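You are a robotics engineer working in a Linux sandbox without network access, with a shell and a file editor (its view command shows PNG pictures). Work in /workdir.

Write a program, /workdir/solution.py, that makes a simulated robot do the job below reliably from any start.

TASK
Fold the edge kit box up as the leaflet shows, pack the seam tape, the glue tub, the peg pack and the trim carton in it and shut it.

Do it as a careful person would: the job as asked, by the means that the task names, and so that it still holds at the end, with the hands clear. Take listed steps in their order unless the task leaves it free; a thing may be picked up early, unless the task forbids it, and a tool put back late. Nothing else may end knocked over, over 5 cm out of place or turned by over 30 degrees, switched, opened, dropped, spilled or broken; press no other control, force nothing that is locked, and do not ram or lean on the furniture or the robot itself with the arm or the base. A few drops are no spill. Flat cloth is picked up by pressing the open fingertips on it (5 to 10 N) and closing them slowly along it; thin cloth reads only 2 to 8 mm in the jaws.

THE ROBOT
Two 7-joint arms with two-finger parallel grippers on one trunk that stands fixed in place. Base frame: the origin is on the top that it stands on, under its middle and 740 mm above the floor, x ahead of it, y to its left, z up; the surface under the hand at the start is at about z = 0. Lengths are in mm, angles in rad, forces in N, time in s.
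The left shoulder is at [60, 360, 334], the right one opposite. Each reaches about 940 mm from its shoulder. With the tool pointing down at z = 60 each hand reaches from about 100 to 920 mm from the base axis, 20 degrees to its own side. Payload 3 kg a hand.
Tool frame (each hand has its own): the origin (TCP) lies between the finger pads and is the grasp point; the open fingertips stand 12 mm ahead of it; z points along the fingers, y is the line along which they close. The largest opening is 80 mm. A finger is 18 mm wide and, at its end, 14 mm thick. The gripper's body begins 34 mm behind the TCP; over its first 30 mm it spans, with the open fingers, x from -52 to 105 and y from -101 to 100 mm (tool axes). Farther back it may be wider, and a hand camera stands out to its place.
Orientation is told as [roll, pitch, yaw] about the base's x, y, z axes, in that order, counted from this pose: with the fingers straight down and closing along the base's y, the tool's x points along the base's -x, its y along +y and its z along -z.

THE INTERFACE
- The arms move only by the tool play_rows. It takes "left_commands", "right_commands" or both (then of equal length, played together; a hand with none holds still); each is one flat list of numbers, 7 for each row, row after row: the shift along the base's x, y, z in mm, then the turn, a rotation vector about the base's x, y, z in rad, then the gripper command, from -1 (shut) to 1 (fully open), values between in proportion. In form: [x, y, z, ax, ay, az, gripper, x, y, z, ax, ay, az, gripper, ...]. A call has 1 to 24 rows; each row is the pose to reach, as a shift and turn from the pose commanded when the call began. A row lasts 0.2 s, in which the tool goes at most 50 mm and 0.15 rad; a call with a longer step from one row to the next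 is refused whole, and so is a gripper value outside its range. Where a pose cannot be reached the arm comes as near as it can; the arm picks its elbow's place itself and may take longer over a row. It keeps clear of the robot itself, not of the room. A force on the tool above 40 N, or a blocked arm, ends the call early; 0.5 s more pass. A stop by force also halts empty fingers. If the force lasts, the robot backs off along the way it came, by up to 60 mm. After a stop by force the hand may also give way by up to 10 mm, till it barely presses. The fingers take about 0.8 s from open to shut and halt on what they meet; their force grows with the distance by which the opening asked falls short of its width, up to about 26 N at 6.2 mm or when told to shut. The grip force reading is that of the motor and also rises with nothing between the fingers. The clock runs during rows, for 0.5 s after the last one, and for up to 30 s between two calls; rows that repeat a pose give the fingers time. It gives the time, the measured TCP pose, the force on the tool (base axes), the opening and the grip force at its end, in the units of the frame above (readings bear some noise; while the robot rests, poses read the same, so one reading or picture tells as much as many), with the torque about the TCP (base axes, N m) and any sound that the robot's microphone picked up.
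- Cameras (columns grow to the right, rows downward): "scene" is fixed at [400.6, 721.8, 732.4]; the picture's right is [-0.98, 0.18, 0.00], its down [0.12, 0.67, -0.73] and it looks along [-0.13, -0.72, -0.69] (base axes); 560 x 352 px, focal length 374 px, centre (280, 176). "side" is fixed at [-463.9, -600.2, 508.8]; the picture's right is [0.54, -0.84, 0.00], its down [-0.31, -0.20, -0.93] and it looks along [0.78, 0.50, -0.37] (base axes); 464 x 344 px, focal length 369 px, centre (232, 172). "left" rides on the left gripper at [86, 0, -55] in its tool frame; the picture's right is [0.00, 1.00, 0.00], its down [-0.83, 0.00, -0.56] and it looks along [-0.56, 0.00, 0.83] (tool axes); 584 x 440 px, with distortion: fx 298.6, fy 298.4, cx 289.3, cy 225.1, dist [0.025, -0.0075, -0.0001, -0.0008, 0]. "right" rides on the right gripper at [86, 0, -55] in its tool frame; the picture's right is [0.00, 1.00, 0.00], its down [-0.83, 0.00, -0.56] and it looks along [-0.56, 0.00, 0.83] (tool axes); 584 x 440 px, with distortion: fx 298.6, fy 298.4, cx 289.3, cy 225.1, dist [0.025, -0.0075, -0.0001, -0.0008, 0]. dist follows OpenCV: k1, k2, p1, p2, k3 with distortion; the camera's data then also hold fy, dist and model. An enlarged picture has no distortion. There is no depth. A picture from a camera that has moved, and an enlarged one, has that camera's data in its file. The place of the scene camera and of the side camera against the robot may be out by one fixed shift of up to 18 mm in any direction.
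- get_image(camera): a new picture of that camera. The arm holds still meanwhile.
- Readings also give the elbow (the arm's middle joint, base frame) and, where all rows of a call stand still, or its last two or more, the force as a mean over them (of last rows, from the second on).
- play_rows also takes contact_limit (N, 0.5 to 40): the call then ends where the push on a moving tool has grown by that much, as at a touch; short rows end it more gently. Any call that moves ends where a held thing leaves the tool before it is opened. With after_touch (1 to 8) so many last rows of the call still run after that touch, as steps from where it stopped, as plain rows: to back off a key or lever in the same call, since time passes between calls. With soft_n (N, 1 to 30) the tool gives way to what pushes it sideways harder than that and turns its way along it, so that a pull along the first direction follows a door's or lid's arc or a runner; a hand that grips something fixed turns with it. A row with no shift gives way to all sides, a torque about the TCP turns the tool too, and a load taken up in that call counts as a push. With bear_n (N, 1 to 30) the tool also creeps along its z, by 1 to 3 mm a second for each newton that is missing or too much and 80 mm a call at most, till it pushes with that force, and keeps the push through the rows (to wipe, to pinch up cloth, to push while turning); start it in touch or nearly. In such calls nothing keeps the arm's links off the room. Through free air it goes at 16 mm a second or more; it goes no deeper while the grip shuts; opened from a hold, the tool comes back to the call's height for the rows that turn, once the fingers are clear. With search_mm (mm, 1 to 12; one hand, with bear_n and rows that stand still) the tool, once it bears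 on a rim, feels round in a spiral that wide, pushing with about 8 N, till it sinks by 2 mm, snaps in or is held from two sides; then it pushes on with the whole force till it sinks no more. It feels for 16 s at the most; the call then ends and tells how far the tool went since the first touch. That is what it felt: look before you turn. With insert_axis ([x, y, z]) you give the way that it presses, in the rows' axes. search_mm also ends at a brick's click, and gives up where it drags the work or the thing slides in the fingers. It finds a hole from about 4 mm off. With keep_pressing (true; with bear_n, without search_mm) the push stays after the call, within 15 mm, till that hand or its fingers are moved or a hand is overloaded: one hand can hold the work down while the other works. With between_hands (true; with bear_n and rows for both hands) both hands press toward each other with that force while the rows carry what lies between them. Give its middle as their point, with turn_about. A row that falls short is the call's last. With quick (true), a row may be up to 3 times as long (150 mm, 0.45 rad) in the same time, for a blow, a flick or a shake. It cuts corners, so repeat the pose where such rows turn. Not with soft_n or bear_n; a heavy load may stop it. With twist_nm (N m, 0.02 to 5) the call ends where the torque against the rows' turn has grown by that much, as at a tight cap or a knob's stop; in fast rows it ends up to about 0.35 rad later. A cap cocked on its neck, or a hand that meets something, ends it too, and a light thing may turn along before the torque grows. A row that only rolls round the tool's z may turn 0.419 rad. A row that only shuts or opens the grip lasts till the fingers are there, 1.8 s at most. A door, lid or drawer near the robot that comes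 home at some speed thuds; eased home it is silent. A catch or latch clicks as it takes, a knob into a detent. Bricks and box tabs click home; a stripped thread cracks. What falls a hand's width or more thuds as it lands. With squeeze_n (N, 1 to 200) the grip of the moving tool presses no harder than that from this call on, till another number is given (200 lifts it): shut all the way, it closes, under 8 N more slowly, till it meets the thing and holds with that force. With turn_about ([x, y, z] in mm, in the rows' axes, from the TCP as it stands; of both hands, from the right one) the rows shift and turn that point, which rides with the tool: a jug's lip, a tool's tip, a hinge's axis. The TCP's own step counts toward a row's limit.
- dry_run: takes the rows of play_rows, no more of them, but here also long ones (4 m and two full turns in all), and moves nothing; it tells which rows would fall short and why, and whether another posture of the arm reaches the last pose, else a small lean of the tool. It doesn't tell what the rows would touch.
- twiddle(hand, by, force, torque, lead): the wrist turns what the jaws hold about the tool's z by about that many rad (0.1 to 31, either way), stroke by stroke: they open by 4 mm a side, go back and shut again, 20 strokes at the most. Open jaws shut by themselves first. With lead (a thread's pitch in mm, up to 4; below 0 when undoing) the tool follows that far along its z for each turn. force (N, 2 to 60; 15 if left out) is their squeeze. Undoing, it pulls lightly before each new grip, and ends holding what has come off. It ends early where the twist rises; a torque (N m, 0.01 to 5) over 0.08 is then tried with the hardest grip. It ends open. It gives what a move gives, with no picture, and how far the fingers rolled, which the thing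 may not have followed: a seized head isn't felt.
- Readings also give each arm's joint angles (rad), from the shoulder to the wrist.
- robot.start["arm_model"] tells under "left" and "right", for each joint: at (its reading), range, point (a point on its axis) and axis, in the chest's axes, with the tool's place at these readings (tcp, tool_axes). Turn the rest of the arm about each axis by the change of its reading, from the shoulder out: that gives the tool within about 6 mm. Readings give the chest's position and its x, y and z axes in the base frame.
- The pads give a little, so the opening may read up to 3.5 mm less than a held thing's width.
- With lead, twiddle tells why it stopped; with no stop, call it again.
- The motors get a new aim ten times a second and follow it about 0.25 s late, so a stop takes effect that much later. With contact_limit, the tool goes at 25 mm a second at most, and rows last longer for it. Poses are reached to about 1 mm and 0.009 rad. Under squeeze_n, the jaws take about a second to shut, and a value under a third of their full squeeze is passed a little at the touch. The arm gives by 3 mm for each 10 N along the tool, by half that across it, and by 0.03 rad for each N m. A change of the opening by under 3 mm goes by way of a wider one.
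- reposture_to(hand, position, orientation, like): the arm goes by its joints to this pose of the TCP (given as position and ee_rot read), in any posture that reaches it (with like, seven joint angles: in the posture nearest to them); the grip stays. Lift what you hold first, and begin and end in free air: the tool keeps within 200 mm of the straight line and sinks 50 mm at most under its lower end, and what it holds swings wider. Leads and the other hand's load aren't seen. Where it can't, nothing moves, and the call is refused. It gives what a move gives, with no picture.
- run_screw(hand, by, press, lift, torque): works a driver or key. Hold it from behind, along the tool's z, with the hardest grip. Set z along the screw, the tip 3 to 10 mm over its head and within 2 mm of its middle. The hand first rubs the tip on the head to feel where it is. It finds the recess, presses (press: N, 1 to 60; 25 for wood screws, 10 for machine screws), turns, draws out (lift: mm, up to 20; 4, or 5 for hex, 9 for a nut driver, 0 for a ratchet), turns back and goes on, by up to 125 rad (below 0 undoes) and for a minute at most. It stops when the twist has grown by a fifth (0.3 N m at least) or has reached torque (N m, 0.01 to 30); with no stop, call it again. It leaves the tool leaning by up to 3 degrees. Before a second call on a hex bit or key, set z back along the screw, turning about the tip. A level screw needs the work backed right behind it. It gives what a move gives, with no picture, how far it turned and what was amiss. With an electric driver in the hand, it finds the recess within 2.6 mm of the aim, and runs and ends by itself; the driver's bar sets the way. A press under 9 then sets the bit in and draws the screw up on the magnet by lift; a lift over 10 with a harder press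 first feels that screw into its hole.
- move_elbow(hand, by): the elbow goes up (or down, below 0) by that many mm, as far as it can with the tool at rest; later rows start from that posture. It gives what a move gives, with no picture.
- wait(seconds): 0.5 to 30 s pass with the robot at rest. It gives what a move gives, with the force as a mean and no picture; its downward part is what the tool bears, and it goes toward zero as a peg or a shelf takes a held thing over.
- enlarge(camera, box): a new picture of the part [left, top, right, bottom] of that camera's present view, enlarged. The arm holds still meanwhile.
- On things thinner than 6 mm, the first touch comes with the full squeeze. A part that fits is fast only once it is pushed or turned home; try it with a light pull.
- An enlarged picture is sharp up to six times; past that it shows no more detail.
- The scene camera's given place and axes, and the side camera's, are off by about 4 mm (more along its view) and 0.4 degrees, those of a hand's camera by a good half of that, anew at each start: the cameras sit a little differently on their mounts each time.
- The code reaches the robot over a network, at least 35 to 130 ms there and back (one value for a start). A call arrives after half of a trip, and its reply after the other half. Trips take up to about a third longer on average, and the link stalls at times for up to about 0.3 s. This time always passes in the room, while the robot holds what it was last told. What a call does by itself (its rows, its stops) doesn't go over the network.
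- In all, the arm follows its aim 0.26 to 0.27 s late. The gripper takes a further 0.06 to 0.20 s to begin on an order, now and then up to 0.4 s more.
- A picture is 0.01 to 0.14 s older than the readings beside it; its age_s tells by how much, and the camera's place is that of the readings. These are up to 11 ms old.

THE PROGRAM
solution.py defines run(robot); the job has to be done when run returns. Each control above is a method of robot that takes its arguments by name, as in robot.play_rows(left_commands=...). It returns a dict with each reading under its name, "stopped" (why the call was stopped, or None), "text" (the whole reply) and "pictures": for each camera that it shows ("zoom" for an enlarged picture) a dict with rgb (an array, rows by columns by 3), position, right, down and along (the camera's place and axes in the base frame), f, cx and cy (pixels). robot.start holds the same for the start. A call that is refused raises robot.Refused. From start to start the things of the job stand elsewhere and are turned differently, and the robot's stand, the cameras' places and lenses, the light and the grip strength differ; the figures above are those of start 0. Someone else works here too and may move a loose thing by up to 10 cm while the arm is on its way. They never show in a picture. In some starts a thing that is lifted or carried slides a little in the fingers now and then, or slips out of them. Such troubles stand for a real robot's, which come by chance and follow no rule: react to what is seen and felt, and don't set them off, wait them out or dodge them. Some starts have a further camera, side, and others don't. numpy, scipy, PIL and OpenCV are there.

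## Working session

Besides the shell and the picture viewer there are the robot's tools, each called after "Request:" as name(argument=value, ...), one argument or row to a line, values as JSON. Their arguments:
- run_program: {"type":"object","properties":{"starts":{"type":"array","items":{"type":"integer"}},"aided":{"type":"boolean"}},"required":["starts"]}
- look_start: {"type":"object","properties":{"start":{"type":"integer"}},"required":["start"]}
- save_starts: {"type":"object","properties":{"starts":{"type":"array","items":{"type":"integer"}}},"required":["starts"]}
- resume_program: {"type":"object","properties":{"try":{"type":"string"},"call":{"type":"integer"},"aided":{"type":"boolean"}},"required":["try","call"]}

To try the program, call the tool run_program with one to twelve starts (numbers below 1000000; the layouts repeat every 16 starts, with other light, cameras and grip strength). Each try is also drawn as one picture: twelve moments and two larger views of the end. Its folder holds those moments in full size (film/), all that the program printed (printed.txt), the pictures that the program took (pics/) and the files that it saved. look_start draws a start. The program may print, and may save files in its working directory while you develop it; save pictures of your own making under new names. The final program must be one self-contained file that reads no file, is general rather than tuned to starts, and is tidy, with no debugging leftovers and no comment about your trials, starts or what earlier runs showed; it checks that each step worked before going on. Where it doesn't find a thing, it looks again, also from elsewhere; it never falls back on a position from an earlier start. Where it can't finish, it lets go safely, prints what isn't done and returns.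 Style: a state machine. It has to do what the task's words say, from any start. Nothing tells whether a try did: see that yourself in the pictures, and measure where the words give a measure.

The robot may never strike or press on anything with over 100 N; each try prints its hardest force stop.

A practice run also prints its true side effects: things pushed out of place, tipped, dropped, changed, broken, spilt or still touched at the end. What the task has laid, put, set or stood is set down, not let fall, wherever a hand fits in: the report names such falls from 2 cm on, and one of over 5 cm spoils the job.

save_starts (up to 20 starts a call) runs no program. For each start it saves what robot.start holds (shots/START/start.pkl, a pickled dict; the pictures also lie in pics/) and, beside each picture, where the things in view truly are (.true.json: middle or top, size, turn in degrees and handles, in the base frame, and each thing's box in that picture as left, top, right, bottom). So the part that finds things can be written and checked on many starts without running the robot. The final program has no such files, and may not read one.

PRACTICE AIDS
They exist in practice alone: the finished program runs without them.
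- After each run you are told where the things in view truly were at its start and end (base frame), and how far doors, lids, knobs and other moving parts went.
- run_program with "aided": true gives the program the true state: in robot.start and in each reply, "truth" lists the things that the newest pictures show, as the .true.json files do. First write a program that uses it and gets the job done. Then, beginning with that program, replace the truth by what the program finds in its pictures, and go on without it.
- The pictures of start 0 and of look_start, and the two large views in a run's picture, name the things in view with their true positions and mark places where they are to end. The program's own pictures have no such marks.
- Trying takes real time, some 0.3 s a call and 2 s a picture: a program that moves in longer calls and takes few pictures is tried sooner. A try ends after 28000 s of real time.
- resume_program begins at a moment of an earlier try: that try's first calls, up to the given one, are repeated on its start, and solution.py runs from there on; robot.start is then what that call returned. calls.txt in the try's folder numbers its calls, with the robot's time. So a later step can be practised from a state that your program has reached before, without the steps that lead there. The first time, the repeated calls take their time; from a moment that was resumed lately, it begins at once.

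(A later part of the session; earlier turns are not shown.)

```bash
cd /workdir && cat src/50_folding*
```

```text
# ---------------------------------------------------------------- folding

# The places of the box at which both hands reach what a step needs.
SIDE_AT = {'left': Frame(292, -25, 3), 'right': Frame(264, -48, 0)}
HALFWAY_AT = Frame(278, -150, 12)
EAR_AT = Frame(267, -52, 12)
FRONT_AT = Frame(273, -18, 27)
BACK_AT = Frame(278, -195, -6)
WING_AT = Frame(325, -100, 33)
PACK_AT = Frame(316, -60, -10)

SPRING_BACK = 0.58   # a crease comes to rest at this share of the angle that it was held at
EAR_SPLAY = -17.0    # creasing a side wall leaves its ears at this angle
LID_PUSH = 3.5       # the packed box slides this far while its lid is pushed over
SLOTS = (0, -75.2, 0)

# The stages of rolling the front wall: its angle, that of the wall top, and the hand's yaw and lean.
ROLL = ((21, 12, 90, 8), (22, 16, 90, 16), (26, 30, 90, 16), (31, 45, 90, 16), (36, 54, 90, 16), (45, 63, 100, 14),
        (54, 69, 120, 8), (62, 73, 140, 2), (70, 75, 160, -4), (77, 77, 180, -10), (81, 84, 180, -10), (84, 88, 180, -10))


class Rake:
    """Two open fingers side by side that lift a flat panel by its edge and fold it.

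    In its frame the hinge runs along y and x points to the panel's edge. Finger 1 leads, on the side `lead`.
    """

    def __init__(self, frame, length, opening, lead, yaw=180):
        self.frame, self.length, self.opening, self.lead = frame, length, opening, lead
        self.upright = turn_z(yaw) @ TOOL_DOWN
        self.half = opening / 2 + FINGER_THICK

    def corner(self, finger):
        return self.upright.T @ (-FINGER_HALF, finger * self.lead * self.half, -TIP)

    def pose(self, finger, p, yaw=0.0, roll=0.0, lean=0.0):
        R = turn_z(yaw * self.lead) @ turn((1, 0, 0), roll * self.lead) @ turn((0, 1, 0), lean) @ self.upright
        return self.frame.put(p, self.frame.Q @ R, self.opening, self.corner(finger))

    def where(self, finger, pose):
        return self.frame.local(pose.p + pose.R @ self.corner(finger))

    def against(self, angle, offset, most_lean):
        """The pose that holds the panel at that angle; the hinge lies `offset` farther out than was seen."""
        lean = np.interp(angle, (60, 138), (0, most_lean))
        overlap = np.interp(angle, (45, 85), (5, 10))
        edge = self.length * heading(angle) + CARD / 2 * heading(angle - 90)
        x, z = edge - overlap * heading(max(angle, 90 + lean) if angle > 90 + lean else 90 - lean)
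        return self.pose(0, (x + offset, 0, z + CARD / 2), lean=lean)


def slot_grip(box, height, opening=None):
    return box.put(np.add(SLOTS, (0, 0, height)), box.tool(90, 35, 90), opening, FAR_EDGE)


def astride_front(box, y, z, opening, lean=0.0):
    """The right hand astride the front wall, with the tip of its inner pad at that y and z."""
    return box.put((54.5, y, z), box.tool(180, lean, -60), opening, (0, -opening / 2, TIP))


def lid_point(wall, lid, along, flap=0.0, out=0.0):
    """y and z of a point on the outside of the lid, or of the flap if it lies `out` from the flap's hinge."""
    last = wall + lid + (flap if out else 0)
    return ((81.5, CARD / 2) + 49 * heading(wall) + along * heading(wall + lid) + out * heading(last)
            + CARD / 2 * heading(last - 90))


def on_top(box, y, z):
    return box.put((-15, y, z), box.tool(-90, 28, 90), 40)


def from_behind(box, x, place, lean, opening):
    """The left hand behind the lid with its fingers side by side and their front edge at that y and z."""
    return box.put((x, *place), box.tool(-90, lean, 90), opening, FAR_EDGE)


class Folder:
    """The steps that fold and shut the box."""

    def __init__(self, arms, bench):
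        self.arms, self.bench = arms, bench

    # -- holding and carrying

    def hold_down(self, hand, x, y, R):
        box = self.bench.box
        self.arms.move(hand, box.put((x, y, 30), R, 0), box.put((x, y, 15), R))
        if not self.arms.move(hand, box.put((x, y, -5), R), contact_limit=3, step=2):
            raise Trouble('the holding hand finds nothing to press on')
        self.arms.bear(hand, 25, 4, keep_pressing=True)

    def side_grip(self, box, hand, side, lean, height=24.0, opening=0.0):
        y = -45 if hand == 'right' else 25
        return box.put((86.5 * SIDE[side], y, height), box.tool(90 * SIDE[hand], lean, -90 * SIDE[hand]), opening)

    def check_pinch(self, hand, what):
        if not 0.8 < self.arms.width(hand) < 5:
            raise Trouble(f'the {what} is not between the fingers')

    def hold_side(self, hand, side, lean):
        box, slant = self.bench.box, 25 * cos(self.bench.angle(side + ' side'))
        grip = self.side_grip(box, hand, side, lean)
        astride = moved(grip, box.Q[:, 0] * SIDE[side] * slant, 36)
        self.arms.travel(**{hand: raised(astride, 60)})
        self.arms.move(hand, astride, step=15)
        self.arms.move(hand, *[grip] * 5, squeeze_n=FULL_SQUEEZE)
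        self.check_pinch(hand, side + ' side')

    def carry(self, hand, side, lean, goal):
        self.arms.move(hand, self.side_grip(goal, hand, side, lean, 24.5), step=11, spin=2.3, carrying=True)
        self.check_pinch(hand, side + ' side')
        self.bench.box = goal

    def let_go(self, hand):
        self.arms.stay(hand, 3, 32)

    def carry_blank(self, hand, goal):
        """Carry the flat blank with a fingertip's edge in each of its two slots."""
        arms, box = self.arms, self.bench.box
        arms.travel(**{hand: slot_grip(box, 110, 80), OTHER[hand]: ASIDE[OTHER[hand]]})
        self.bench.glance()
        box = self.bench.box
        arms.settle(hand, slot_grip(box, 8), step=25)
        arms.move(hand, slot_grip(box, -3), contact_limit=3, step=1)
        arms.bear(hand, 4, 3)
        arms.stay(hand, 4, 0, squeeze_n=15)
        if not 52 < arms.width(hand) < 62:
            raise Trouble('the fingers missed the slots')
        slots = box.point(SLOTS) * (0, 2 / 3, 0) + goal.point(SLOTS) * (1, 1 / 3, 0)
        straightened = Frame(*slots[:2], goal.yaw).child(0, -SLOTS[1])
        arms.move(hand, slot_grip(box, 3), step=2)
        arms.move(hand, slot_grip(straightened, 3), slot_grip(goal, 3), step=10, spin=2.3, carrying=True)
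        arms.move(hand, slot_grip(goal, 1), step=2)
        arms.stay(hand, 3, 80)
        self.bench.box = goal
        self.bench.look()

    def bring(self, goal):
        """See to it that the box stands at the goal."""
        def is_within(distance, angle):
            return np.linalg.norm(bench.box.o - goal.o) < distance and abs(bench.box.yaw - goal.yaw) < angle

        bench = self.bench
        if is_within(9, 2.5):
            return bench.box
        if bench.angle('left side') < 60:
            if shoulder_room('right', slot_grip(bench.box, 110)) < -15:
                self.carry_blank('left', HALFWAY_AT)
            self.carry_blank('right', goal)
        else:
            if bench.angle('back wall') < 10:
                hand, side, leans = 'left', 'left', (15, 15)
                self.arms.travel(right=ASIDE['right'])
            elif bench.clearance(self.side_grip(bench.box, 'right', 'right', 18)) > 1:
                hand, side, leans = 'right', 'right', (18, 18)
            else:
                hand, side, leans = 'right', 'left', (20, 2)
            self.hold_side(hand, side, leans[0])
            self.carry(hand, side, leans[1], goal)
            self.let_go(hand)
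            bench.look()
        if not is_within(15, 4):
            raise Trouble('the box did not come along')
        return bench.box

    # -- creasing a flat panel

    def lift_edge(self, hand, rake, lifts):
        """Bear against the panel's cut edge and take it up by friction, one finger after the other.

        `lifts` lists the angle, force and pace of each stage. Gives how much farther out the edge lay than was seen.
        """
        arms, out, length, y = self.arms, rake.frame.Q[:, 0], rake.length, rake.lead * rake.half
        rise = max(4.5, length / 14)
        yaw, roll = math.degrees(2.7 / rake.half), math.degrees(0.51 * rise / rake.half) - 0.5
        inward = (-out).tolist()
        arms.move(hand, rake.pose(1, (length + 6, y, 30), yaw), rake.pose(1, (length + 6, y, 7), yaw))
        arms.settle(hand, rake.pose(1, (length + 4, y, 1), yaw, -0.5), step=1.5)
        if not arms.shift(hand, -11 * out, step=0.8, contact_limit=2.5):
            raise Trouble('the finger finds no edge')
        arms.stay(hand, 5, bear_n=8, insert_axis=inward)
        spot = rake.where(1, arms.pose(hand)) + (0, 0, rise)
        arms.move(hand, rake.pose(1, spot, yaw, roll), rake.pose(1, spot, 0, roll),
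                  step=1, spin=48 / rake.half, bear_n=8, insert_axis=inward)
        spot = rake.where(-1, arms.pose(hand))
        arms.move(hand, rake.pose(-1, spot, -yaw, roll), step=1, spin=54 / rake.half, bear_n=8, insert_axis=inward)
        angle = math.degrees(rise / length)
        for goal, force, pace in lifts:
            arc = [length * (heading(a) - heading(angle)) for a in np.linspace(angle, goal, 5)[1:]]
            arms.move(hand, *[moved(arms.aim[hand], x * out - z * DOWN) for x, z in arc],
                      step=pace, bear_n=force, insert_axis=inward)
            angle = goal
            if force > 6.5 and arms.force(hand) @ out < 1.2:
                raise Trouble('the edge slipped off the finger')
        return rake.where(-1, arms.pose(hand))[0] - length * cos(angle - 2) - CARD / 2 * sin(angle)

    def crease(self, name, hand, rake, holder, top, lean, lifts=((14, 13, 1.2), (35, 13, 1.8))):
        """Fold a panel over to the angle `top` and let it spring back, while the other hand holds the box down."""
        arms, bench = self.arms, self.bench
        x, y, R = holder
        arms.travel(**{OTHER[hand]: bench.box.put((x, y, 85), R, 0), hand: rake.pose(0, (rake.length + 10, 0, 70))})
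        self.hold_down(OTHER[hand], x, y, R)
        bench.hoped[name] = SPRING_BACK * top
        if bench.angle(name) < 10:
            start, offset = 45, self.lift_edge(hand, rake, lifts)
        else:
            start, offset = bench.angle(name), 0.0
            arms.move(hand, rake.against(start, 12, lean), step=10)
        arms.move(hand, *[rake.against(a, offset, lean) for a in np.linspace(start, top, 20)], step=5)
        arms.wait(5.5)
        arms.move(hand, *[rake.against(a, offset, lean) for a in np.linspace(top, 0.44 * top, 6)], step=8)
        bench.look()

    def fold_side(self, side):
        box, s = self.bring(SIDE_AT[side]), SIDE[side]
        rake = Rake(box.child(86.5 * s, -12, 90 - 90 * s), 49, 54, -s, yaw=0)
        holder = (-50 * s, 35, box.tool(0, 11, 125) if s > 0 else box.tool(-158, 19, 52))
        self.bench.hoped = {f'{side} {end} ear': EAR_SPLAY for end in ('front', 'back')}
        self.crease(side + ' side', 'right', rake, holder, 150, 22, ((14, 11, 1.3), (35, 12, 2)))
        self.bench.expect(side + ' side', 76, 100)

    def fold_flap(self):
        """Left well short of square, the flap will spring against the front wall and keep the lid down."""
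        box = self.bring(BACK_AT)
        self.crease('flap', 'left', Rake(box.child(0, 283.4, 90), 40, 80, 1), (3, 165, box.tool(93, 14, -118)), 95, 20)
        self.bench.expect('flap', 40, 75)
        self.bench.settled.add('flap')

    def fold_wing(self, side):
        box, s = self.bring(BACK_AT if side == 'left' else WING_AT), SIDE[side]
        rake = Rake(box.child(81.5 * s, 220, 90 - 90 * s), 40, 44, s)
        holder = (-45 * s, 164, box.tool(45, 10, -125) if s > 0 else box.tool(160, 7, 180))
        self.crease(side + ' wing', 'left', rake, holder, 156, 20 if s > 0 else 14)
        self.bench.expect(side + ' wing', 82, 102)
        self.bench.settled.add(side + ' wing')

    # -- the ears

    def turn_ear(self, hand, side, top):
        """Sweep the ear at that hand's end of the side wall round to the angle `top` and let it spring back."""
        arms, box, sx, sy = self.arms, self.bench.box, SIDE[side], -SIDE[hand]

        def pose(angle, gap=0.0):
            along, normal = np.array([-sx * sin(angle), sy * cos(angle)]), np.array([sx * cos(angle), sy * sin(angle)])
            radius = np.interp(angle, (0, 60, 90), (40, 44, 48)) if angle <= 90 else np.interp(angle, (90, 130), (35.7, 40))
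            x, y = (86.5 * sx, 78.5 * sy) + radius * along + (CARD / 2 + gap) * normal
            R = box.tool(-90 * sy, np.interp(angle, (0, 100), (0, 20)), 90 * sy)
            R = turn((0, 1, 0), np.interp(angle, (0, 70), (8, 0)) * (sx < 0)) @ R
            return box.put((x, y, 30), R, 45, (-FINGER_HALF, sx * sy * (22.5 + FINGER_THICK * (angle > 90)), TIP))

        arms.travel(**{hand: raised(pose(EAR_SPLAY, 12), 55)})
        arms.move(hand, pose(EAR_SPLAY, 12), step=20)
        self.bench.hoped[f'{side} {"back" if sy > 0 else "front"} ear'] = SPRING_BACK * top
        arms.move(hand, *[pose(a) for a in np.linspace(EAR_SPLAY, top, 33)], step=6)
        arms.wait(4)
        arms.move(hand, *[pose(a) for a in np.linspace(top, 0.44 * top, 8)], step=10)
        arms.rise(100, [hand])

    def fold_front_ear(self, side):
        self.hold_side('left', side, 15)
        self.carry('left', side, 15, EAR_AT if side == 'right' else FRONT_AT)
        self.bench.glance()
        self.turn_ear('right', side, 140)
        self.let_go('left')
        self.bench.look()
        self.bench.expect(side + ' front ear', 60, 100)

    def fold_back_ears(self):
        self.hold_side('right', 'right', 15)
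        self.carry('right', 'right', 15, BACK_AT)
        self.bench.glance()
        for side in HANDS:
            self.turn_ear('left', side, 156)
        self.let_go('right')
        self.bench.look()
        for side in HANDS:
            self.bench.expect(side + ' back ear', 60, 100)

    # -- the front wall

    def roll_front(self, box):
        """Raise the front wall over the ears with one finger and roll the inner wall over into the box.

        The wall top's crease is bent first, while the ears are not yet in its way.
        """
        def bending(wall, top, yaw, lean, gap=0.0):
            last = wall + top + 10
            y, z = ((-81.5 - gap, CARD / 2) + 49 * heading(180 - wall) + 6.9 * heading(180 - wall - top)
                    + 49.8 * heading(180 - last) + CARD / 2 * heading(270 - last)
                    - np.interp(last, (45, 130), (4, 7)) * heading(180 - max(last, 90 + lean)))
            return box.put((46, y, z), box.tool(yaw, lean, 60 + yaw / 3), 80, (-FINGER_HALF, -40 - FINGER_THICK, TIP))

        arms, bench, holder = self.arms, self.bench, box.tool(-180, 15, 90)
        wall, top = bench.angle('front wall'), bench.angle('wall top') + bench.angle('inner wall') - 10
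        rake = Rake(box.child(-6.3, -81.5, -90), 105.5, 80, -1)
        start = rake.pose(0, (113, 0, 70)) if wall < 15 else raised(bending(wall, top, 120, 8, 25), 20)
        arms.travel(left=box.put((-35, 52, 75), holder, 0), right=start)
        self.hold_down('left', -35, 52, holder)
        if wall < 15:
            gap, stages = 2.5 + self.lift_edge('right', rake, ((8, 7, 1.5), (19, 6, 2.2), (30, 4.5, 2.5))), ROLL
        else:
            gap, stages = 0.0, [(wall, top, 120, 8)] + [stage for stage in ROLL if stage[0] > max(60, wall + 10)]
            arms.move('right', bending(wall, top, 120, 8, 15), step=10)
        arms.move('right', *[bending(*stage, gap) for stage in stages], step=4.5, spin=5)
        arms.move('right', *[astride_front(box, -48.5 - u, 49 - 2 * u, 80 - 30 * u, 10) for u in np.linspace(0, 1, 7)[1:]],
                  step=1.5)
        arms.move('right', astride_front(box, -50, 38, 46, 6), step=2.5)
        arms.move('right', astride_front(box, -54, 24, 36), step=2.5)
        arms.sync('left')
        arms.move('left', *[moved(arms.aim['left'], box.Q @ by) for by in ((0, 3, 20), (-15, 35, 45))], step=15)
        arms.travel(left=ASIDE['left'])
        arms.move('right', astride_front(box, -59, 22, 27), astride_front(box, -59, 9.5, 27), step=2.5)

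    def lock_front(self, box):
        """Pinch the inner wall against the outer one and press its tabs home into the slots."""
        arms = self.arms
        arms.shut('right')
        for _ in range(10):
            if arms.width('right') > 9.8:
                arms.wait(1.5)
        if not 6 < arms.width('right') < 11:
            raise Trouble('the inner wall does not close up to the front wall')
        for squeeze in (12, 8, 6, 6, 6):
            arms.bear('right', 29, 12, squeeze_n=squeeze)
            if arms.tip('right')[2] < 7.2:
                break
        y = box.local(arms.tip('right'))[1] + 2
        arms.stay('right', 4, 28)
        arms.rise(80, ['right'])
        arms.shut('right')
        arms.move('right', *[box.put((30, y, z), box.tool(180)) for z in (68, 60)], step=10)
        arms.move('right', box.put((30, y, 45), box.tool(180)), contact_limit=3, step=2)
        for force in (10, 20, 28):
            arms.bear('right', force, 6)
        if not 50 < arms.tip('right')[2] < 53:
            raise Trouble('the tabs are not in their slots')
        arms.move('right', *[box.put((30, y - back, z), box.tool(180)) for back, z in ((0, 65), (60, 85))], step=20)
        arms.home(['right'])

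    def fold_front(self):
        box = self.bring(FRONT_AT)
        self.bench.hoped = dict(TRAY)
        if sum(map(self.bench.angle, ('front wall', 'wall top', 'inner wall'))) < 170:
            self.roll_front(box)
        else:
            self.arms.travel(left=ASIDE['left'], right=astride_front(box, -52, 75, 56))
            self.arms.move('right', *[astride_front(box, *stage) for stage in ((-52, 44, 56), (-52, 36, 44), (-54, 24, 36),
                                                                               (-59, 22, 27), (-59, 9.5, 27))], step=2.5)
        self.lock_front(box)
        self.bench.folds.update(TRAY)
        self.bench.settled |= set(TRAY)
        self.bench.look()

    # -- the back wall and the lid

    def lift_lid(self):
        """Take the lid up off the table by its right wing, so that a finger gets behind it."""
        def grip(wall, lid, tilt, opening=0.0, off=0.0):
            y, z = lid_point(wall, lid, 120) + (33.5 + off) * heading(wall + lid + 90)
            return box.put((81.5, y, z), box.tool(-90, tilt, -90), opening, (0, 0, 0))

        arms, box = self.arms, self.bring(WING_AT)
        self.hold_side('right', 'left', 23)
        arms.travel(left=grip(0, 0, 9, 32, 55))
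        arms.move('left', grip(0, 0, 9, 32), step=20)
        arms.stay('left', 5, 0, squeeze_n=14)
        self.check_pinch('left', 'wing')
        self.bench.hoped = {'back wall': 23.0, 'lid': 0.0}
        arms.move('left', *[grip(*stage) for stage in ((1, 6, 11), (4, 14, 14), (14, 20, 19))], step=6)
        arms.move('left', *[grip(*stage) for stage in ((28, 20, 22), (42, 20, 26), (54, 20, 30))], step=8)
        arms.wait(3)
        arms.move('left', *[grip(*stage) for stage in ((44, 16, 25), (32, 12, 18), (24, 8, 14))], step=8)
        self.let_go('left')
        arms.move('left', grip(24, 8, 14, 32, 60), step=20)
        self.let_go('right')
        self.bench.look()
        self.bench.expect('back wall', 12, 60)

    def raise_lid(self):
        """Push the lid from behind till the back wall stands upright. Gives the way by which the left hand came."""
        def at_rim(wall, lid):
            return from_behind(box, np.interp(wall + lid, (30, 66), (-38, -10)),
                               lid_point(wall, lid, 153) - 16 * heading(70), 20, 60)

        def on_back(wall, lid, along, lean):
            return from_behind(box, -10, lid_point(wall, lid, along), lean, 60)

        box, wall, lid = self.bench.box, self.bench.angle('back wall'), self.bench.angle('lid')
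        self.hold_side('right', 'right', 27)
        way = [at_rim(*stage) for stage in ((wall, lid), (31, 7), (40, 15), (48, 18)) if wall + lid <= sum(stage) < 70]
        way += [on_back(*stage) for stage in ((60, 20, 136, 22), (70, 22, 128, 22), (85, 22, 115, 22), (90, 25, 105, 24))
                if sum(stage[:2]) > min(110, wall + lid - 15)]
        way.insert(0, moved(way[0], 25 * box.Q[:, 1]))
        self.arms.travel(left=moved(way[0], box.Q @ (0, 10, 90)))
        self.arms.move('left', way[0], step=25)
        self.arms.move('left', *way[1:], step=11)
        return way

    def raise_back_wall(self):
        self.bring(PACK_AT)
        way = self.raise_lid()
        self.bench.hoped = {'back wall': 40.0, 'lid': 10.0}
        self.arms.wait(3)
        self.arms.move('left', *way[-2::-1], step=14)
        self.arms.rise(220, ['left'])
        self.let_go('right')
        self.bench.look()
        self.bench.expect('back wall', 18, 95)

    def tuck_flap(self):
        """Swing the lid over and steer its flap in behind the front wall. Gives the place of the box."""
        def at_front(place):
            return box.put((35, *place), box.tool(90, 33, -68), 0, FAR_EDGE)

        def on_flap(lid, flap):
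            return at_front(lid_point(90, lid, 153, flap, 24))

        def on_lid(lid):
            return from_behind(box, -15, lid_point(90, lid, 94), 24, 50)

        def at_back(*place):
            return from_behind(box, -10, place, 22, 40)

        arms, bench, box = self.arms, self.bench, self.bring(PACK_AT)
        self.raise_lid()
        arms.move('left', on_lid(37), step=8)
        self.let_go('right')
        arms.move('right', box.put((86.5, -70, 72), box.tool(90, 28, -90)), at_front((-125, 110)), step=20)
        arms.move('left', on_lid(48), on_lid(58), on_lid(66), step=7)
        box, flap = box.child(0, -LID_PUSH), bench.angle('flap')
        arms.move('right', moved(on_flap(67, flap + 4), box.Q @ (0, -8, 14)), step=20)
        arms.move('right', on_flap(67, flap + 4), step=4)
        arms.move('left', moved(arms.aim['left'], box.Q @ (0, 10, 20)), at_back(95, 90), at_back(92, 36), step=20)
        arms.move('left', at_back(83.5, 36), step=4)
        bench.hoped = {'back wall': 88.0, 'lid': 92.0, 'flap': 87.0}
        stages = ((69, 68), (70, 80), (70, 92), (70, 105), (74, 104), (77, 101))
        arms.move('right', *[on_flap(*stage) for stage in stages], step=2.5)
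        arms.bear('right', 10, 4, keep_pressing=True)
        arms.move('left', at_back(100, 36), at_back(100, 100), on_top(box, 18, 96), step=20)
        arms.move('left', on_top(box, 12, 72), on_top(box, 11, 66), step=3)
        arms.sync('right')
        arms.move('right', *[moved(arms.aim['right'], box.Q @ by) for by in ((0, -3, 6), (0, -50, 40))], step=6)
        return box

    def shut_lid(self):
        """The flap has to spring against the front wall before the lid goes down, or it lands on what is packed."""
        arms, bench, box = self.arms, self.bench, self.bench.box
        if bench.angle('back wall') + bench.angle('lid') < 165:
            box = self.tuck_flap()
        else:
            arms.travel(left=on_top(box, 11, 100))
        arms.settle('left', on_top(box, 11, 66), step=10)
        arms.move('left', on_top(box, 9, 55), step=2)
        arms.wait(3)
        blocked = arms.force('left')[2] > 6
        arms.shift('left', -15 * DOWN, step=2)
        bench.look()
        if blocked or bench.angle('back wall') + bench.angle('lid') < 177:
            raise Trouble('the lid does not stay shut')
```

```bash
cd /workdir && cat src/30_motion*
```

```text
# ---------------------------------------------------------------- motion

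SHOULDER = {'left': np.array([60.0, 360.0]), 'right': np.array([60.0, -360.0])}
HOME = {'left': Pose(np.array([310.0, 170.0, 260.0]), BASE.tool(-90), 80),
        'right': Pose(np.array([310.0, -170.0, 260.0]), BASE.tool(90), 80)}
ASIDE = {'left': Pose(np.array([400.0, 430.0, 330.0]), BASE.tool(-60), 80),
         'right': Pose(np.array([370.0, -560.0, 330.0]), BASE.tool(30), 80)}
SHOULDER_HEIGHT = 334
NEAREST_WRIST = 290   # the wrist gets no nearer than this to its own shoulder
CLEAR_HEIGHT = 90     # with its TCP this high a hand passes over the walls
ROWS_PER_CALL = 24
FULL_SQUEEZE = 200


def wrist_yaw(hand, pose):
    """The tool's yaw, counted within the range that the wrist can turn through at that place."""
    x, y = pose.p[:2] - SHOULDER[hand]
    return wrap(yaw_of(pose.R), math.degrees(math.atan2(y, x)) + (45 if hand == 'right' else -45))


def wrist_place(hand, pose):
    return backed_off(pose, 215).p - (*SHOULDER[hand], SHOULDER_HEIGHT)


def shoulder_room(hand, *poses):
    """By how much the wrist, in the worst of the poses, is farther from its shoulder than it has to be."""
    return min(np.linalg.norm(wrist_place(hand, pose)) for pose in poses) - NEAREST_WRIST


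def kept_off(hand, pose, room):
    """The pose, moved straight away from the shoulder if the wrist has less room than that."""
    x, y, z = wrist_place(hand, pose)
    lack = math.sqrt(max(0.0, (NEAREST_WRIST + room) ** 2 - z * z)) / math.hypot(x, y) - 1
    return moved(pose, max(0.0, lack) * np.array([x, y, 0.0]))


def route(hand, start, goal):
    """The way from one pose to another that leads round the shoulder and turns the wrist round its free side."""
    def features(pose):
        yaw = wrist_yaw(hand, pose)
        return [*pose.p, *rotvec(pose.R @ BASE.tool(yaw).T), yaw, min(15.0, shoulder_room(hand, pose))]

    way = [kept_off(hand, Pose(f[:3], Rotation.from_rotvec(f[3:6]).as_matrix() @ BASE.tool(f[6])), f[7])
           for f in np.linspace(features(start), features(goal), 7)[1:-1]]
    return [raised(pose, 0, goal.opening) for pose in way] + [goal]


def hand_gap(a, b):
    """How far two hands, taken as clusters of balls, keep off each other."""
    centres, radii = [pose.p + HAND_BALLS[:, :3] @ pose.R.T for pose in (a, b)], HAND_BALLS[:, 3]
    return (np.linalg.norm(centres[0][:, None] - centres[1], axis=2) - radii[:, None] - radii).min()


def same(a, b):
    return np.linalg.norm(a.p - b.p) < 3 and np.linalg.norm(a.R - b.R) < 0.03 and b.opening in (None, a.opening)


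class Arms:
    """Plays paths of poses and keeps track of the pose that each hand was last told to take."""

    def __init__(self, robot):
        self.robot, self.reply = robot, robot.start
        self.aim = {hand: self.pose(hand) for hand in HANDS}

    def call(self, control, **arguments):
        try:
            return getattr(self.robot, control)(**arguments)
        except self.robot.Refused as refusal:
            raise Trouble(f'{control} was refused: {refusal}') from None

    def pose(self, hand):
        R = Rotation.from_euler('xyz', self.reply[hand + '_ee_rot']).as_matrix() @ TOOL_DOWN
        return Pose(np.array(self.reply[hand + '_position'], float), R, self.width(hand))

    def tip(self, hand):
        pose = self.pose(hand)
        return pose.p + TIP * pose.R[:, 2]

    def width(self, hand):
        return self.reply[hand + '_grip_width']

    def force(self, hand):
        return np.array(self.reply.get(hand + '_mean force', self.reply[hand + '_force']), float)

    def sync(self, hand):
        self.aim[hand] = self.pose(hand)._replace(opening=self.aim[hand].opening)

    def keys(self, hand, path):
        """The present aim and the path, with the opening filled in where a pose leaves it as it is."""
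        keys = [self.aim[hand]]
        for pose in path:
            keys.append(pose if pose.opening is not None else pose._replace(opening=keys[-1].opening))
        return keys

    def rows(self, hand, path, step, spin):
        """Poses along the path, at most `step` mm and `spin` degrees apart, and closer at both ends."""
        keys = self.keys(hand, path)
        legs = [(b.p - a.p, rotvec(b.R @ a.R.T)) for a, b in zip(keys, keys[1:])]
        spans = [max(np.linalg.norm(shift) / step, math.degrees(np.linalg.norm(twist)) / spin) for shift, twist in legs]
        spans = [span if span > 1e-6 else 1.0 for span in spans]
        ends, slowest = np.cumsum(spans), min(1.0, 5 / step)
        rows, done, pace = [], 0.0, 0.0
        while done < ends[-1] - 1e-6:
            pace = min(1.0, pace + max(slowest, 0.34), max(slowest, 0.4 * (ends[-1] - done)))
            done = min(ends[-1], done + pace)
            k = int(np.searchsorted(ends, done - 1e-9))
            part = 1 - (ends[k] - done) / spans[k]
            R = Rotation.from_rotvec(part * legs[k][1]).as_matrix() @ keys[k].R
            rows.append(Pose(keys[k].p + part * legs[k][0], R, keys[k + 1].opening))
        return rows

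    def commands(self, hand, rows):
        aim = self.aim[hand]
        return [float(value) for row in rows
                for value in (*(row.p - aim.p), *rotvec(row.R @ aim.R.T), np.clip(row.opening / 40 - 1, -1, 1))]

    def play(self, paths, step=35.0, spin=7.5, carrying=False, **options):
        """Follow a path with one hand or both. Tells whether a touch ended the move; other stops are trouble.

        Card that slides out from between the fingers matters only when the hand is carrying it.
        """
        paths = {hand: self.rows(hand, path, step, spin) for hand, path in paths.items()}
        length = max(map(len, paths.values()))
        for done in range(0, length, ROWS_PER_CALL):
            numbers = range(done, min(length, done + ROWS_PER_CALL))
            batch = {hand: [rows[min(k, len(rows) - 1)] for k in numbers] for hand, rows in paths.items()}
            self.reply = self.call('play_rows', **options,
                                   **{hand + '_commands': self.commands(hand, rows) for hand, rows in batch.items()})
            stop, short = self.reply['stopped'], 'out of reach' in self.reply['text']
            for hand, rows in batch.items():
                self.aim[hand] = rows[-1]
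                astray = np.linalg.norm(self.pose(hand).p - rows[-1].p) > 2.5 > np.linalg.norm(self.force(hand))
                if stop or short or astray or 'bear_n' in options:
                    self.sync(hand)
            if stop and 'as much as was asked' in stop:
                return True
            if short or stop and 'arm near the' in stop:
                raise OutOfReach('a pose is out of reach')
            if stop and (carrying or 'left the tool' not in stop):
                raise Trouble(stop)
            if stop:
                row = re.search(r'row (\d+)', stop)
                done += int(row.group(1)) - 1 if row else len(numbers)
                rest = {hand: rows[done:] or rows[-1:] for hand, rows in paths.items()}
                return self.play(rest, step, spin, **options)
        return False

    def move(self, hand, *path, **options):
        return self.play({hand: path}, **options)

    def shift(self, hand, by, **options):
        return self.move(hand, moved(self.aim[hand], by), **options)

    def stay(self, hand, rows, opening=None, **options):
        self.move(hand, *[raised(self.aim[hand], 0, opening)] * rows, step=1, **options)

    def shut(self, hand):
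        self.stay(hand, 1, 0, squeeze_n=FULL_SQUEEZE)

    def feel(self, hand, goal, force, step):
        """Go toward the goal. Tells whether something is in the way, which has to stop the hand twice at one place."""
        stops = []
        while self.move(hand, goal, contact_limit=force, step=step):
            stops.append(self.pose(hand).p)
            if len(stops) > 1 and np.linalg.norm(stops[-1] - stops[-2]) < 2.5:
                return True
        return False

    def settle(self, hand, pose, step):
        """Go to a pose in free air and take out what the arm misses it by."""
        self.move(hand, pose, step=step)
        for _ in range(2):
            if np.linalg.norm(self.pose(hand).p - pose.p) > 0.25:
                self.sync(hand)
                self.move(hand, pose, step=2)

    def bear(self, hand, force, rows, **options):
        self.stay(hand, rows, bear_n=force, insert_axis=DOWN.tolist(), **options)

    def wait(self, seconds):
        self.reply = self.call('wait', seconds=seconds)

    def reaches(self, hand, path):
        reply = self.call('dry_run', **{hand + '_commands': self.commands(hand, self.keys(hand, path)[1:])})
        return f'{hand} hand would fall short' not in reply

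    def roam(self, paths, step):
        """Follow paths through free air, unless the hands would meet on them."""
        ways = [self.rows(hand, paths.get(hand, [self.aim[hand]]), step, 7.5) for hand in HANDS]
        gaps = [hand_gap(*(way[min(k, len(way) - 1)] for way in ways)) for k in range(max(map(len, ways)))]
        if min(gaps) < min(3, gaps[0] - 2):
            raise OutOfReach('the hands would meet')
        if paths:
            self.play(paths, step)

    def rise(self, height, hands=HANDS):
        """Up, till the TCP is at least that high."""
        paths = {}
        for hand in hands:
            self.sync(hand)
            lack = height - self.aim[hand].p[2]
            if lack > 1:
                paths[hand] = [kept_off(hand, raised(self.aim[hand], lack * k / 3), 0) for k in (1, 2, 3)]
        self.roam(paths, 20)

    def travel(self, **goals):
        goals = {hand: goal for hand, goal in goals.items() if not same(self.aim[hand], goal)}
        self.roam({hand: route(hand, self.aim[hand], goal) for hand, goal in goals.items()}, 35)

    def home(self, hands=HANDS):
        """The hands high over the work, with the elbows in their plain posture."""
        for group in [hands] + [[hand] for hand in hands] * 2:
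            with suppress(OutOfReach):
                self.rise(120, group)
            with suppress(OutOfReach):
                self.travel(**{hand: HOME[hand] for hand in group if self.aim[hand].p[2] > CLEAR_HEIGHT})
        for hand in hands:
            joints = self.reply[hand + '_joint angles']
            if abs(joints[2]) > 0.05 or abs(joints[4]) > 0.08 or not same(self.aim[hand], HOME[hand]):
                if self.aim[hand].p[2] < CLEAR_HEIGHT:
                    raise OutOfReach(f'the {hand} hand does not get clear of the work')
                x, y = HOME[hand].p[:2] - SHOULDER[hand]
                bearing = SIDE[hand] * math.atan2(y, x)
                self.reply = self.call('reposture_to', hand=hand, position=HOME[hand].p.tolist(),
                                       orientation=[0.0, 0.0, SIDE[hand] * math.pi / 2],
                                       like=[bearing, -0.3, 0.0, 2.6, 0.0, 0.8, bearing - math.pi / 2])
            self.sync(hand)
```

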